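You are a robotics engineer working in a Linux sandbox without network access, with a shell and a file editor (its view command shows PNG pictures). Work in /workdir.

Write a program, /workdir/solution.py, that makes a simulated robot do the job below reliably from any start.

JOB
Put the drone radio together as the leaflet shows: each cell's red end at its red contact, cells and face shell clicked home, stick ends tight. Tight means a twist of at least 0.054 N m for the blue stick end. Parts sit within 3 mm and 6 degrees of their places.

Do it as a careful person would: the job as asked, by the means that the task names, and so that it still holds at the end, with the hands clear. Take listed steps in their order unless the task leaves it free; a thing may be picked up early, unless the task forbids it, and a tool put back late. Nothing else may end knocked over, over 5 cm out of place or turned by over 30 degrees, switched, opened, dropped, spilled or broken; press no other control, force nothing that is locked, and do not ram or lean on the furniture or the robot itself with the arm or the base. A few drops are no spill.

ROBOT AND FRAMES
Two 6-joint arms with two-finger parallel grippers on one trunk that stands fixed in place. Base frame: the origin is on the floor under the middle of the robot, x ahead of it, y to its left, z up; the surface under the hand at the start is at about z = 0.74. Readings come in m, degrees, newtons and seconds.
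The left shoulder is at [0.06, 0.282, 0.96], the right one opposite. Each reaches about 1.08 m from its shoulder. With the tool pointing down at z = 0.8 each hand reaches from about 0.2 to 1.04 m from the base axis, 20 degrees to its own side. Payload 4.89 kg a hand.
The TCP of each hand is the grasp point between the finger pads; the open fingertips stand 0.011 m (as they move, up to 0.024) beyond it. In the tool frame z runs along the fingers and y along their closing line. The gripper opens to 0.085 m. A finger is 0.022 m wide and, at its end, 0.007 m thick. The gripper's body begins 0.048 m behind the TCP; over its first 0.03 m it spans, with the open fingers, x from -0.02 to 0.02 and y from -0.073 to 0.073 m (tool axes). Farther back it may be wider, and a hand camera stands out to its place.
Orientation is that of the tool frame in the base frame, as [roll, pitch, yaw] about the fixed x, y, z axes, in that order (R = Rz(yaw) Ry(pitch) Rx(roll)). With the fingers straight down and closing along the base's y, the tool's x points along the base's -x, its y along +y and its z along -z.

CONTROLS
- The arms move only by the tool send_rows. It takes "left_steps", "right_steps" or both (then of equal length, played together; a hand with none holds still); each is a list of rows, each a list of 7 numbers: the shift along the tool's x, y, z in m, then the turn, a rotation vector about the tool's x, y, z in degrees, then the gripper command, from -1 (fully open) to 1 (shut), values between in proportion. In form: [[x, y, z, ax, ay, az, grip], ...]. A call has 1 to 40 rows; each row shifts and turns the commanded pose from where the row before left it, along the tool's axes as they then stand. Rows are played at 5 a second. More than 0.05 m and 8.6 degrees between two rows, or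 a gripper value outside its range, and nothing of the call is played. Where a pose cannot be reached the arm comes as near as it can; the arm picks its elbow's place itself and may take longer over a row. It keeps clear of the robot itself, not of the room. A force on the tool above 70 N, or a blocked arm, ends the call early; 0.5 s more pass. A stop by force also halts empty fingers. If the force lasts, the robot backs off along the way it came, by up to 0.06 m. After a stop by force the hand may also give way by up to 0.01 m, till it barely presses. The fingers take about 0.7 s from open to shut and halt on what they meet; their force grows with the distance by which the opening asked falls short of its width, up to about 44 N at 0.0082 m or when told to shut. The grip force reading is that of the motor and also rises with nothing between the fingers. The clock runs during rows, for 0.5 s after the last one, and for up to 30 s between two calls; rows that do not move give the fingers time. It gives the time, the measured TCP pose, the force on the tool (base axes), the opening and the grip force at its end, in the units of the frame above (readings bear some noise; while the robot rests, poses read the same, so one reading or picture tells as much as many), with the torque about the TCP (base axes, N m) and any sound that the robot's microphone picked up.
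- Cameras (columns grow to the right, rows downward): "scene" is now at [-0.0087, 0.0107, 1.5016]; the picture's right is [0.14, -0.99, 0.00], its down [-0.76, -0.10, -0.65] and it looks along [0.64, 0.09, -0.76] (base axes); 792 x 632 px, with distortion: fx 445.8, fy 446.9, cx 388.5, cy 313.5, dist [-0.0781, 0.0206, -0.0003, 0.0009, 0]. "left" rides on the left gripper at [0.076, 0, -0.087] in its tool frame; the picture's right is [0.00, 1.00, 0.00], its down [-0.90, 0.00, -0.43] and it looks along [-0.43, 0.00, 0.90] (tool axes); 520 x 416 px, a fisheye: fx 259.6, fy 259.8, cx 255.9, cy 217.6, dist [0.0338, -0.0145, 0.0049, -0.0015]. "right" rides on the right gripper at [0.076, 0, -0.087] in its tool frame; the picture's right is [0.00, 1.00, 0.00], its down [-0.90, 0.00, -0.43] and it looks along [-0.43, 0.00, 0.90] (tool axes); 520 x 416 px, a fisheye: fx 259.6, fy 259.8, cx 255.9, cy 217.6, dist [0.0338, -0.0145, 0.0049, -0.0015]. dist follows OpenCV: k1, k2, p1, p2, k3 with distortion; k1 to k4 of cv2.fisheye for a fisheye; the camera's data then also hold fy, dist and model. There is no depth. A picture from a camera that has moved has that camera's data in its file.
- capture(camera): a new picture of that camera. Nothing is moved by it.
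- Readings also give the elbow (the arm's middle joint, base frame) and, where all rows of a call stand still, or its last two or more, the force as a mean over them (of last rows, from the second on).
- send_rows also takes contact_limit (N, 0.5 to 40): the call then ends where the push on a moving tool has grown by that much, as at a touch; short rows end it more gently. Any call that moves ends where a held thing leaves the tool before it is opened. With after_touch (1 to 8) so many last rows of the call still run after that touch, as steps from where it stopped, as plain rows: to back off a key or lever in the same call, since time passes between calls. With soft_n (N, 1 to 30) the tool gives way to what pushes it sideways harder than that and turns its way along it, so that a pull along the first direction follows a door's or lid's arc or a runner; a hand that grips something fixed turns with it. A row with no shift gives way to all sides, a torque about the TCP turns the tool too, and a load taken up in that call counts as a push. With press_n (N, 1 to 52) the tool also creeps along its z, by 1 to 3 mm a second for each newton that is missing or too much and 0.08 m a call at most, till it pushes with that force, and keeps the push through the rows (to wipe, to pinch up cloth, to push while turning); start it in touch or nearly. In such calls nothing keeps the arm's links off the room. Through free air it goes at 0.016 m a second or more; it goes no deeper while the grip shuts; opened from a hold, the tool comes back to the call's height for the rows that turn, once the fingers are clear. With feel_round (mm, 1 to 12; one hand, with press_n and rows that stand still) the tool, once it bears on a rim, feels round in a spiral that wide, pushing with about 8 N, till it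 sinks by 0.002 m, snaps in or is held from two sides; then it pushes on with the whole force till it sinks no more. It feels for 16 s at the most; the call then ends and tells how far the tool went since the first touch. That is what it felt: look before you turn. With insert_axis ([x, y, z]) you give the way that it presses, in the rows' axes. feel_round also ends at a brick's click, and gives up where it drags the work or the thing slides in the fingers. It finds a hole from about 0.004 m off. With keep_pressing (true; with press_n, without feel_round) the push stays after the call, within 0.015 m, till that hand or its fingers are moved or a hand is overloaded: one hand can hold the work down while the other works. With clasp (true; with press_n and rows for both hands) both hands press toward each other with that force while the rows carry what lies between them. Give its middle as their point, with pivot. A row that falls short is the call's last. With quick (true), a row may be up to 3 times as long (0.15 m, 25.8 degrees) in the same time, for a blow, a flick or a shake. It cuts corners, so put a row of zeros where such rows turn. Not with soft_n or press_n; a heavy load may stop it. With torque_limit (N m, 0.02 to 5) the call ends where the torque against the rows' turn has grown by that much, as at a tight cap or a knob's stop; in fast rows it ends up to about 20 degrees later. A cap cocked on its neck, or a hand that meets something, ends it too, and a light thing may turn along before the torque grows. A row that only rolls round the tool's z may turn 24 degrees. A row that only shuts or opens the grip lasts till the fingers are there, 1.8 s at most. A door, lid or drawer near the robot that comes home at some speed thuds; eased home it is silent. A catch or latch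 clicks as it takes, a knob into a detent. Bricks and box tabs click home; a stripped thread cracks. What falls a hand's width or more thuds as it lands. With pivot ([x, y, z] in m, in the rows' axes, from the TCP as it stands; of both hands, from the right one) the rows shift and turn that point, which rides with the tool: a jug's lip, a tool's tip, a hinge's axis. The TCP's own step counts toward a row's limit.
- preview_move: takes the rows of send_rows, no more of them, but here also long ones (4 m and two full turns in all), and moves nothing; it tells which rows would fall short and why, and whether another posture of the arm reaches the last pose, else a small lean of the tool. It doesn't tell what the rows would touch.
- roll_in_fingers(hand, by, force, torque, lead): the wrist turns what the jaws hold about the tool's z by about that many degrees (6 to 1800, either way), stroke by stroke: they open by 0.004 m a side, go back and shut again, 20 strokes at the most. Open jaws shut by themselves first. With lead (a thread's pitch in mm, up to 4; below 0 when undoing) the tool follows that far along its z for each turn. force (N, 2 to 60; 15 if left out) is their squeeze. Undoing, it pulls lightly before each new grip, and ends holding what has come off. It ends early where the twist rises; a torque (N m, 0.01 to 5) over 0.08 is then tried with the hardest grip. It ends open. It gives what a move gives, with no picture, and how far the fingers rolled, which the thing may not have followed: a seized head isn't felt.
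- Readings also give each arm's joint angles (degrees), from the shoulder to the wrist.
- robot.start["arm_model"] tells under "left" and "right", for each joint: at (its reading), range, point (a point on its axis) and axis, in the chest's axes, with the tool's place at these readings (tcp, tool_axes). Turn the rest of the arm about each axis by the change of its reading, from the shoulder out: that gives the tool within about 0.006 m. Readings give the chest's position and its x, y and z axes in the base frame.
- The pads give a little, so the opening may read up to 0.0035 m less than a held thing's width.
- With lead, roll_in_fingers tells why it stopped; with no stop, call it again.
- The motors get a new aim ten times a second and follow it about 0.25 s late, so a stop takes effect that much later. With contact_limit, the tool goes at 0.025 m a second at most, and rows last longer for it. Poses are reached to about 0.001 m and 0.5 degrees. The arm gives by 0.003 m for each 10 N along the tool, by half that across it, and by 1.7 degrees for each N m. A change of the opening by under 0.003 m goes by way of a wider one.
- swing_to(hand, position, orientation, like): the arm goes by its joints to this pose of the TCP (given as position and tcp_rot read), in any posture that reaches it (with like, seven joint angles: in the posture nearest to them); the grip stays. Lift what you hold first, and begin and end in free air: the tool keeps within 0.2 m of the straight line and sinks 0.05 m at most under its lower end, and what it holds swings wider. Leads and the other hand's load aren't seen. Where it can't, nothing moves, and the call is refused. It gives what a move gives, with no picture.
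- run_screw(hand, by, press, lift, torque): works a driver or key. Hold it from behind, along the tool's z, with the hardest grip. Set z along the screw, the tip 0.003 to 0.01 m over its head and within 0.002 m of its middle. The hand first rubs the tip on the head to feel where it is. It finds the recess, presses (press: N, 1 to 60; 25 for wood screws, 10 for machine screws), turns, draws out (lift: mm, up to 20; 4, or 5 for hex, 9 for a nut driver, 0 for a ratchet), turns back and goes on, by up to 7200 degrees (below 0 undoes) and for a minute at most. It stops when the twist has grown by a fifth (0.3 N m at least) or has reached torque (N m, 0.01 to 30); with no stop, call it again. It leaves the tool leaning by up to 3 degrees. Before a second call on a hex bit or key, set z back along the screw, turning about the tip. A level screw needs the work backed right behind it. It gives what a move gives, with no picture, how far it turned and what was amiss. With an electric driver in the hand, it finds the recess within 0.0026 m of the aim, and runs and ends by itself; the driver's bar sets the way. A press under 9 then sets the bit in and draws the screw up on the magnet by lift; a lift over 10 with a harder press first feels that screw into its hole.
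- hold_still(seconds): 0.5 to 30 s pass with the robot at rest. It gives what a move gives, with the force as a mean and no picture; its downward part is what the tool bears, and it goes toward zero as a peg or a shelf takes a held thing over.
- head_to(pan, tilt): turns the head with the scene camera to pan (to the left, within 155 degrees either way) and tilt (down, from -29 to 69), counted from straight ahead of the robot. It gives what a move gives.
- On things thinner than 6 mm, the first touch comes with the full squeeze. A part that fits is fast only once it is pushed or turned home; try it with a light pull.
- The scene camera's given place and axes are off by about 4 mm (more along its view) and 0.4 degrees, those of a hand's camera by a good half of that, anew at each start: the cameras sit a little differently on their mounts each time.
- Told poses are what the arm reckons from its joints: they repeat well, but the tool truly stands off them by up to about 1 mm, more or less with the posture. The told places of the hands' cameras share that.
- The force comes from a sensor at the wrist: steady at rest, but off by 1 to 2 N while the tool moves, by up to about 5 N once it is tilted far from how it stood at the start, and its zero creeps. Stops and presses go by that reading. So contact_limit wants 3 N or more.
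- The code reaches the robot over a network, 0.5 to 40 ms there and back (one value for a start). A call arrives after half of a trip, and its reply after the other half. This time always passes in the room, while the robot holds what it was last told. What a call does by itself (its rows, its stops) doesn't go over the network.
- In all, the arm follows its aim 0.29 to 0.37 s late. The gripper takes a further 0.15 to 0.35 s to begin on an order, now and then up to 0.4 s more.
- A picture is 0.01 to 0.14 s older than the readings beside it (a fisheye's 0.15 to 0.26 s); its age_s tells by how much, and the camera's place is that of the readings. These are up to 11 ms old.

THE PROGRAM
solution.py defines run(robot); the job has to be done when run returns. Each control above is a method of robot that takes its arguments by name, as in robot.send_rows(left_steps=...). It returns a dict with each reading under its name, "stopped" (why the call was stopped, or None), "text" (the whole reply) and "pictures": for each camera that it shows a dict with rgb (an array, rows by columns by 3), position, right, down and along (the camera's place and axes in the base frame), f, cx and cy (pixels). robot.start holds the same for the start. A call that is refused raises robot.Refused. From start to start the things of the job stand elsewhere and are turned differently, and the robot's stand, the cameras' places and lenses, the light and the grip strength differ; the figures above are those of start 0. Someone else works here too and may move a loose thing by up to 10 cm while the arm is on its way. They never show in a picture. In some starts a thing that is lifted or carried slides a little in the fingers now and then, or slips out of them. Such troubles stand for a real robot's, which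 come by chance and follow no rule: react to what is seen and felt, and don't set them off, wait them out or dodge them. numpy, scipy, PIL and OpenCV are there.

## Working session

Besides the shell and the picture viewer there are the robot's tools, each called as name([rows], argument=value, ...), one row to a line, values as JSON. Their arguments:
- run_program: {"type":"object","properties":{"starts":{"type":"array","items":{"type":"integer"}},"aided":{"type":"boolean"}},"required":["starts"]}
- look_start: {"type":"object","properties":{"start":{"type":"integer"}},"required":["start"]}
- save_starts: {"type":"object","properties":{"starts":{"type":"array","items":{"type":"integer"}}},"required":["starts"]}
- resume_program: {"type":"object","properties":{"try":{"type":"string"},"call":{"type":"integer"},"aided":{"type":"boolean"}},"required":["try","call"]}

Start 0 reads:
time: 0.0
left_position: [0.6812, 0.2869, 1.0428]
left_tcp_rot: [-180.0, 0.0, -180.0]
left_contact_force: [0.0, 0.0, 0.0]
left_ft_torque: [0.0, 0.0, 0.0]
left_finger_gap: 0.0853
left_grasp_force: 0.0
left_joint angles: [-0.1, 18.8, 0.0, 82.6, 101.4, 90.0, -0.1]
left_elbow: [0.197, 0.4129, 1.3621]
right_position: [0.5713, -0.2579, 1.0765]
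right_tcp_rot: [-180.0, 0.0, 180.0]
right_contact_force: [0.0, 0.0, 0.0]
right_ft_torque: [0.0, 0.0, 0.0]
right_finger_gap: 0.0853
right_grasp_force: 0.1
right_joint angles: [3.1, 4.4, 0.0, 95.1, 99.6, 90.0, 3.1]
right_elbow: [0.0921, -0.411, 1.3841]
chest position: [0.0, -0.0001, 0.9599]
chest axes: [[1.0, 0.0, 0.0], [0.0, 1.0, 0.0], [0.0, 0.0, 1.0]]
head pan, tilt: [7.9, 49.7]
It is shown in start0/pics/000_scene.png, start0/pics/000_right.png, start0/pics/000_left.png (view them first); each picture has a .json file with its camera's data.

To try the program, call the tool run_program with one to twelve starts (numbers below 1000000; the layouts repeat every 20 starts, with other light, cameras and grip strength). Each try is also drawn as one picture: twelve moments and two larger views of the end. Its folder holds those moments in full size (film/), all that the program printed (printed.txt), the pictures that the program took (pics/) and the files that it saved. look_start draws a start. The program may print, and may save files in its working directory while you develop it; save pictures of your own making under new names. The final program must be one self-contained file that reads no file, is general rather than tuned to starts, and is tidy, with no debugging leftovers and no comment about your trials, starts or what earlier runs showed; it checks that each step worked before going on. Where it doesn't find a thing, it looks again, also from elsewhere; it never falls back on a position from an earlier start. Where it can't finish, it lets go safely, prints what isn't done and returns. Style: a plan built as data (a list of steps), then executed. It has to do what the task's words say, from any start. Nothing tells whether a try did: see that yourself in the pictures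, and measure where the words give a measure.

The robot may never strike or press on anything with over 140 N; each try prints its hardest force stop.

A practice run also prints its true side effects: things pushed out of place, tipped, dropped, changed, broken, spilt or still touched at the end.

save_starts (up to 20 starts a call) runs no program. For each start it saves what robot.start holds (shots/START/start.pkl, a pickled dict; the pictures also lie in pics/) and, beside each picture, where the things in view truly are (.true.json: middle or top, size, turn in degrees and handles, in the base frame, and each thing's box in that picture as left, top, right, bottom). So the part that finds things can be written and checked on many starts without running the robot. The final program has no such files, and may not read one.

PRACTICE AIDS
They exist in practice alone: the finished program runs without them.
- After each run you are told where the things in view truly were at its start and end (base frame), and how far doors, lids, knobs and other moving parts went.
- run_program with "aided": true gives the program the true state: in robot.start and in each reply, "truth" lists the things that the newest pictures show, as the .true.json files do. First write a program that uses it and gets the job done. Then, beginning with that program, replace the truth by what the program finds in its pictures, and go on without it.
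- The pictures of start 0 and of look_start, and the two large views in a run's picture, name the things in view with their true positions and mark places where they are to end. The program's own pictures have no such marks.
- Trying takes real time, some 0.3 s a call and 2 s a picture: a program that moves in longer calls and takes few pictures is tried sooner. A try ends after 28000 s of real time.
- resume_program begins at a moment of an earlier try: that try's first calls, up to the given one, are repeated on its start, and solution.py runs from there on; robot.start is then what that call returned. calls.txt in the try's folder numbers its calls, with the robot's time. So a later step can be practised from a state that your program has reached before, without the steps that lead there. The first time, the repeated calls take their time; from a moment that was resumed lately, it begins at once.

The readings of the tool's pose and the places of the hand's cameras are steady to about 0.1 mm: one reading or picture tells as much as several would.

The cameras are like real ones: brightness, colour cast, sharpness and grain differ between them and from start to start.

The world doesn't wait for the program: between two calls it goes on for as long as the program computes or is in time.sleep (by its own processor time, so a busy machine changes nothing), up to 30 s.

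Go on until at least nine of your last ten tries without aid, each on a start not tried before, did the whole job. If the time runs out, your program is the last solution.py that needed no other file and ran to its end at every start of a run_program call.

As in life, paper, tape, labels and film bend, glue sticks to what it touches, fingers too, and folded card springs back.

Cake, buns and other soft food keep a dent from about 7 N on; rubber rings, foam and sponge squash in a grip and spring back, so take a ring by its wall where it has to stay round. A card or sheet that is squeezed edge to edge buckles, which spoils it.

```bash
cd /workdir; ls -laR . | head -50; cat start0/pics/*.json; nproc; free -g; python3 -V
```

```text
.:
total 16
drwxr-xr-x  4 agent agent 4096 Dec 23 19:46 .
drwxr-xr-x 22 root  root  4096 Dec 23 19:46 ..
drwxr-xr-x  2 agent agent 4096 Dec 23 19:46 pics
drwxr-xr-x  3 agent agent 4096 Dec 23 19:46 start0

./pics:
total 8
drwxr-xr-x 2 agent agent 4096 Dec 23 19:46 .
drwxr-xr-x 4 agent agent 4096 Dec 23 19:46 ..

./start0:
total 12
drwxr-xr-x 3 agent agent 4096 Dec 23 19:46 .
drwxr-xr-x 4 agent agent 4096 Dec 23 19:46 ..
drwxr-xr-x 2 agent agent 4096 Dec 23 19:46 pics

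./start0/pics:
total 1348
drwxr-xr-x 2 agent agent   4096 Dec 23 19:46 .
drwxr-xr-x 3 agent agent   4096 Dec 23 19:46 ..
-rw-r--r-- 1 agent agent    272 Jan  1  1970 000_left.json
-rw-r--r-- 1 agent agent 318547 Jan  1  1970 000_left.png
-rw-r--r-- 1 agent agent    274 Jan  1  1970 000_right.json
-rw-r--r-- 1 agent agent 358951 Jan  1  1970 000_right.png
-rw-r--r-- 1 agent agent    277 Jan  1  1970 000_scene.json
-rw-r--r-- 1 agent agent 675988 Jan  1  1970 000_scene.png
{"position": [0.6058, 0.2871, 1.1301], "right": [0.0002, 1.0, 0.0003], "down": [0.9027, -0.0003, 0.4303], "along": [0.4303, 0.0002, -0.9027], "f": 259.6, "cx": 255.9, "cy": 217.6, "fy": 259.8, "dist": [0.0338, -0.0145, 0.0049, -0.0015], "model": "fisheye", "age_s": 0.175}{"position": [0.4959, -0.2583, 1.1636], "right": [-0.0003, 1.0, 0.0011], "down": [0.9026, -0.0002, 0.4305], "along": [0.4305, 0.0011, -0.9026], "f": 259.6, "cx": 255.9, "cy": 217.6, "fy": 259.8, "dist": [0.0338, -0.0145, 0.0049, -0.0015], "model": "fisheye", "age_s": 0.204}{"position": [-0.0087, 0.0107, 1.5016], "right": [0.137, -0.9906, 0.0], "down": [-0.7556, -0.1045, -0.6466], "along": [0.6405, 0.0886, -0.7628], "f": 445.8, "cx": 388.5, "cy": 313.5, "fy": 446.9, "dist": [-0.0781, 0.0206, -0.0003, 0.0009, 0], "model": "radial", "age_s": 0.106}2
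               total        used        free      shared  buff/cache   available
Mem:               3           0           3           0           0           3
Swap:              0           0           0
Python 3.13.15
```

View /workdir/start0/pics/000_scene.png

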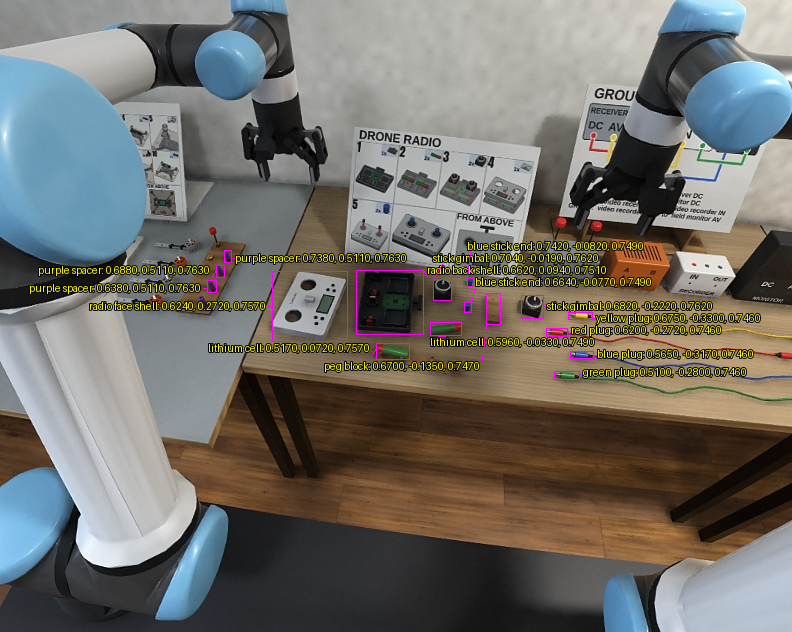

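View /workdir/start0/pics/000_right.png

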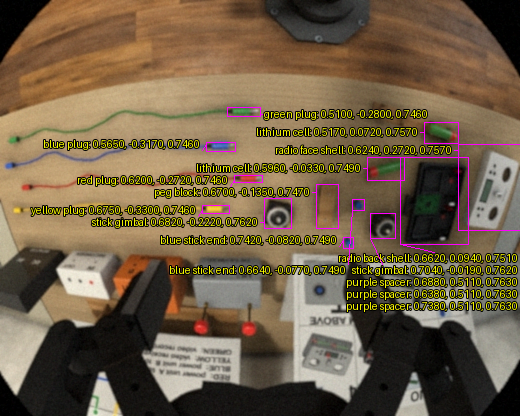

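View /workdir/start0/pics/000_left.png

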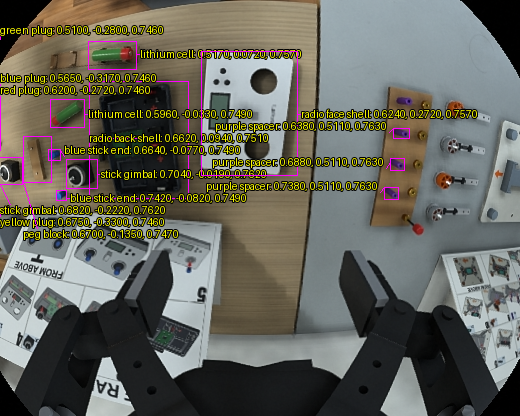

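save_starts(starts=[0,1,2,3,4,5,6,7,8,9,10,11,12,13,14,15,16,17,18,19])

```text
shots/0: start.pkl, pics/000_scene.true.json, pics/000_right.true.json, pics/000_left.true.json
shots/1: start.pkl, pics/000_scene.true.json, pics/000_right.true.json, pics/000_left.true.json
shots/2: start.pkl, pics/000_scene.true.json, pics/000_right.true.json, pics/000_left.true.json
shots/3: start.pkl, pics/000_scene.true.json, pics/000_right.true.json, pics/000_left.true.json
shots/4: start.pkl, pics/000_scene.true.json, pics/000_right.true.json, pics/000_left.true.json
shots/5: start.pkl, pics/000_scene.true.json, pics/000_right.true.json, pics/000_left.true.json
shots/6: start.pkl, pics/000_scene.true.json, pics/000_right.true.json, pics/000_left.true.json
shots/7: start.pkl, pics/000_scene.true.json, pics/000_right.true.json, pics/000_left.true.json
shots/8: start.pkl, pics/000_scene.true.json, pics/000_right.true.json, pics/000_left.true.json
shots/9: start.pkl, pics/000_scene.true.json, pics/000_right.true.json, pics/000_left.true.json
shots/10: start.pkl, pics/000_scene.true.json, pics/000_right.true.json, pics/000_left.true.json
shots/11: start.pkl, pics/000_scene.true.json, pics/000_right.true.json, pics/000_left.true.json
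shots/12: start.pkl, pics/000_scene.true.json, pics/000_right.true.json, pics/000_left.true.json
shots/13: start.pkl, pics/000_scene.true.json, pics/000_right.true.json, pics/000_left.true.json
shots/14: start.pkl, pics/000_scene.true.json, pics/000_right.true.json, pics/000_left.true.json
shots/15: start.pkl, pics/000_scene.true.json, pics/000_right.true.json, pics/000_left.true.json
shots/16: start.pkl, pics/000_scene.true.json, pics/000_right.true.json, pics/000_left.true.json
shots/17: start.pkl, pics/000_scene.true.json, pics/000_right.true.json, pics/000_left.true.json
shots/18: start.pkl, pics/000_scene.true.json, pics/000_right.true.json, pics/000_left.true.json
shots/19: start.pkl, pics/000_scene.true.json, pics/000_right.true.json, pics/000_left.true.json
```

```bash
cd /workdir; ls -R shots | head -40; ls pics | head; cat shots/0/*.true.json shots/0/pics/*.true.json 2>/dev/null | head -200
```

```text
shots:
0
1
10
11
12
13
14
15
16
17
18
19
2
3
4
5
6
7
8
9

shots/0:
pics
start.pkl

shots/0/pics:
000_left.json
000_left.png
000_left.true.json
000_right.json
000_right.png
000_right.true.json
000_scene.json
000_scene.png
000_scene.true.json

shots/1:
pics
start.pkl
{"time_s": 0.0, "things": [{"name": "radio back shell", "centre": [0.662, 0.094, 0.751], "size": [0.17, 0.139, 0.022], "yaw": -177.0, "tilt": 0, "foot_top_z": [0.74, 0.762], "box": [89, 81, 188, 198]}, {"name": "stick gimbal", "centre": [0.682, -0.222, 0.762], "size": [0.04, 0.04, 0.045], "yaw": 78.0, "tilt": 0, "foot_top_z": [0.74, 0.785], "box": [-2, 157, 22, 184]}, {"name": "stick gimbal", "centre": [0.704, -0.019, 0.762], "size": [0.04, 0.04, 0.045], "yaw": -87.0, "tilt": 0, "foot_top_z": [0.74, 0.785], "box": [66, 159, 97, 188]}, {"name": "lithium cell", "centre": [0.517, 0.072, 0.757], "size":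 [0.065, 0.018, 0.018], "yaw": 82.0, "tilt": 3, "foot_top_z": [0.748, 0.766], "box": [88, 41, 136, 69]}, {"name": "lithium cell", "centre": [0.596, -0.033, 0.749], "size": [0.065, 0.018, 0.018], "yaw": -73.0, "tilt": 0, "foot_top_z": [0.74, 0.758], "box": [50, 99, 84, 127]}, {"name": "radio face shell", "centre": [0.624, 0.272, 0.757], "size": [0.17, 0.118, 0.034], "yaw": -5.0, "tilt": 0, "foot_top_z": [0.74, 0.774], "box": [201, 51, 297, 175]}, {"name": "blue stick end", "centre": [0.664, -0.077, 0.749], "size": [0.014, 0.014, 0.018], "yaw": -37.0, "tilt": 0, "foot_top_z": [0.74, 0.758], "box": [48, 149, 60, 160]}, {"name": "blue stick end", "centre": [0.742, -0.082, 0.749], "size": [0.014, 0.014, 0.018], "yaw": -132.0, "tilt": 0, "foot_top_z": [0.74, 0.758], "box": [56, 190, 66, 200]}, {"name": "red plug", "centre": [0.62, -0.272, 0.746], "size": [0.013, 0.013, 0.046], "yaw": 180.0, "tilt": 90, "foot_top_z": [0.738, 0.754], "box": [-13, 140, 0, 150]}, {"name": "blue plug", "centre": [0.565, -0.317, 0.746], "size": [0.013, 0.013, 0.046], "yaw": 180.0, "tilt": 90, "foot_top_z": [0.738, 0.754], "box": [-26, 118, -13, 129]}, {"name": "green plug", "centre": [0.51, -0.28, 0.746], "size": [0.013, 0.013, 0.05], "yaw": 180.0, "tilt": 90, "foot_top_z": [0.738, 0.754], "box": [-22, 89, -7, 103]}, {"name": "yellow plug", "centre": [0.675, -0.33, 0.746], "size": [0.013, 0.013, 0.05], "yaw": 180.0, "tilt": 90, "foot_top_z": [0.738, 0.754], "box": [-19, 167, -8, 176]}, {"name": "purple spacer", "centre": [0.688, 0.511, 0.763], "size": [0.011, 0.011, 0.03], "yaw": -90.0, "tilt": 0, "foot_top_z": [0.748, 0.778], "box": [390, 158, 404, 170]}, {"name": "purple spacer", "centre": [0.638, 0.511, 0.763], "size": [0.011, 0.011, 0.03], "yaw": -90.0, "tilt": 0, "foot_top_z": [0.748, 0.778], "box":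 [393, 128, 409, 138]}, {"name": "purple spacer", "centre": [0.738, 0.511, 0.763], "size": [0.011, 0.011, 0.03], "yaw": -90.0, "tilt": 0, "foot_top_z": [0.748, 0.778], "box": [384, 187, 398, 199]}, {"name": "peg block", "centre": [0.67, -0.135, 0.747], "size": [0.028, 0.08, 0.015], "yaw": -90.0, "tilt": 0, "foot_top_z": [0.74, 0.755], "box": [23, 136, 51, 182]}]}{"time_s": 0.0, "things": [{"name": "radio back shell", "centre": [0.662, 0.094, 0.751], "size": [0.17, 0.139, 0.022], "yaw": -177.0, "tilt": 0, "foot_top_z": [0.74, 0.762], "box": [400, 157, 468, 244]}, {"name": "stick gimbal", "centre": [0.682, -0.222, 0.762], "size": [0.04, 0.04, 0.045], "yaw": 78.0, "tilt": 0, "foot_top_z": [0.74, 0.785], "box": [264, 198, 291, 228]}, {"name": "stick gimbal", "centre": [0.704, -0.019, 0.762], "size": [0.04, 0.04, 0.045], "yaw": -87.0, "tilt": 0, "foot_top_z": [0.74, 0.785], "box": [370, 213, 395, 238]}, {"name": "lithium cell", "centre": [0.517, 0.072, 0.757], "size": [0.065, 0.018, 0.018], "yaw": 82.0, "tilt": 3, "foot_top_z": [0.748, 0.766], "box": [424, 122, 458, 143]}, {"name": "lithium cell", "centre": [0.596, -0.033, 0.749], "size": [0.065, 0.018, 0.018], "yaw": -73.0, "tilt": 0, "foot_top_z": [0.74, 0.758], "box": [367, 157, 404, 180]}, {"name": "radio face shell", "centre": [0.624, 0.272, 0.757], "size": [0.17, 0.118, 0.034], "yaw": -5.0, "tilt": 0, "foot_top_z": [0.74, 0.774], "box": [458, 144, 521, 230]}, {"name": "blue stick end", "centre": [0.664, -0.077, 0.749], "size": [0.014, 0.014, 0.018], "yaw": -37.0, "tilt": 0, "foot_top_z": [0.74, 0.758], "box": [352, 199, 364, 210]}, {"name": "blue stick end", "centre": [0.742, -0.082, 0.749], "size": [0.014, 0.014, 0.018], "yaw": -132.0, "tilt": 0, "foot_top_z": [0.74, 0.758], "box": [343, 237, 353, 248]}, {"name": "red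 plug", "centre": [0.62, -0.272, 0.746], "size": [0.013, 0.013, 0.046], "yaw": 180.0, "tilt": 90, "foot_top_z": [0.738, 0.754], "box": [234, 175, 262, 182]}, {"name": "blue plug", "centre": [0.565, -0.317, 0.746], "size": [0.013, 0.013, 0.046], "yaw": 180.0, "tilt": 90, "foot_top_z": [0.738, 0.754], "box": [206, 142, 235, 151]}, {"name": "green plug", "centre": [0.51, -0.28, 0.746], "size": [0.013, 0.013, 0.05], "yaw": 180.0, "tilt": 90, "foot_top_z": [0.738, 0.754], "box": [227, 107, 260, 116]}, {"name": "yellow plug", "centre": [0.675, -0.33, 0.746], "size": [0.013, 0.013, 0.05], "yaw": 180.0, "tilt": 90, "foot_top_z": [0.738, 0.754], "box": [202, 205, 229, 213]}, {"name": "purple spacer", "centre": [0.688, 0.511, 0.763], "size": [0.011, 0.011, 0.03], "yaw": -90.0, "tilt": 0, "foot_top_z": [0.748, 0.778], "box": [531, 216, 540, 224]}, {"name": "purple spacer", "centre": [0.638, 0.511, 0.763], "size": [0.011, 0.011, 0.03], "yaw": -90.0, "tilt": 0, "foot_top_z": [0.748, 0.778], "box": [536, 199, 546, 207]}, {"name": "purple spacer", "centre": [0.738, 0.511, 0.763], "size": [0.011, 0.011, 0.03], "yaw": -90.0, "tilt": 0, "foot_top_z": [0.748, 0.778], "box": [524, 231, 534, 241]}, {"name": "peg block", "centre": [0.67, -0.135, 0.747], "size": [0.028, 0.08, 0.015], "yaw": -90.0, "tilt": 0, "foot_top_z": [0.74, 0.755], "box": [316, 184, 338, 228]}]}{"time_s": 0.0, "things": [{"name": "radio back shell", "centre": [0.662, 0.094, 0.751], "size": [0.17, 0.139, 0.022], "yaw": -177.0, "tilt": 0, "foot_top_z": [0.74, 0.762], "box": [356, 270, 423, 334]}, {"name": "stick gimbal", "centre": [0.682, -0.222, 0.762], "size": [0.04, 0.04, 0.045], "yaw": 78.0, "tilt": 0, "foot_top_z": [0.74, 0.785], "box": [521, 295, 543, 318]}, {"name": "stick gimbal", "centre": [0.704, -0.019, 0.762], "size":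 [0.04, 0.04, 0.045], "yaw": -87.0, "tilt": 0, "foot_top_z": [0.74, 0.785], "box": [433, 279, 451, 300]}, {"name": "lithium cell", "centre": [0.517, 0.072, 0.757], "size": [0.065, 0.018, 0.018], "yaw": 82.0, "tilt": 3, "foot_top_z": [0.748, 0.766], "box": [376, 343, 409, 359]}, {"name": "lithium cell", "centre": [0.596, -0.033, 0.749], "size": [0.065, 0.018, 0.018], "yaw": -73.0, "tilt": 0, "foot_top_z": [0.74, 0.758], "box": [430, 322, 461, 335]}, {"name": "radio face shell", "centre": [0.624, 0.272, 0.757], "size": [0.17, 0.118, 0.034], "yaw": -5.0, "tilt": 0, "foot_top_z": [0.74, 0.774], "box": [272, 271, 347, 341]}, {"name": "blue stick end", "centre": [0.664, -0.077, 0.749], "size": [0.014, 0.014, 0.018], "yaw": -37.0, "tilt": 0, "foot_top_z": [0.74, 0.758], "box": [464, 302, 471, 312]}, {"name": "blue stick end", "centre": [0.742, -0.082, 0.749], "size": [0.014, 0.014, 0.018], "yaw": -132.0, "tilt": 0, "foot_top_z": [0.74, 0.758], "box": [467, 278, 473, 286]}, {"name": "red plug", "centre": [0.62, -0.272, 0.746], "size": [0.013, 0.013, 0.046], "yaw": 180.0, "tilt": 90, "foot_top_z": [0.738, 0.754], "box": [546, 328, 567, 336]}, {"name": "blue plug", "centre": [0.565, -0.317, 0.746], "size": [0.013, 0.013, 0.046], "yaw": 180.0, "tilt": 90, "foot_top_z": [0.738, 0.754], "box": [570, 351, 593, 358]}, {"name": "green plug", "centre": [0.51, -0.28, 0.746], "size": [0.013, 0.013, 0.05], "yaw": 180.0, "tilt": 90, "foot_top_z": [0.738, 0.754], "box": [554, 371, 579, 379]}, {"name": "yellow plug", "centre": [0.675, -0.33, 0.746], "size": [0.013, 0.013, 0.05], "yaw": 180.0, "tilt": 90, "foot_top_z": [0.738, 0.754], "box": [568, 312, 592, 319]}, {"name": "purple spacer", "centre": [0.688, 0.511, 0.763], "size": [0.011, 0.011, 0.03], "yaw": -90.0, "tilt": 0, "foot_top_z": [0.748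, 0.778], "box": [216, 265, 224, 277]}, {"name": "purple spacer", "centre": [0.638, 0.511, 0.763], "size": [0.011, 0.011, 0.03], "yaw": -90.0, "tilt": 0, "foot_top_z": [0.748, 0.778], "box": [207, 280, 216, 292]}, {"name": "purple spacer", "centre": [0.738, 0.511, 0.763], "size": [0.011, 0.011, 0.03], "yaw": -90.0, "tilt": 0, "foot_top_z": [0.748, 0.778], "box": [224, 250, 231, 262]}, {"name": "peg block", "centre": [0.67, -0.135, 0.747], "size": [0.028, 0.08, 0.015], "yaw": -90.0, "tilt": 0, "foot_top_z": [0.74, 0.755], "box": [486, 293, 500, 324]}]}
```

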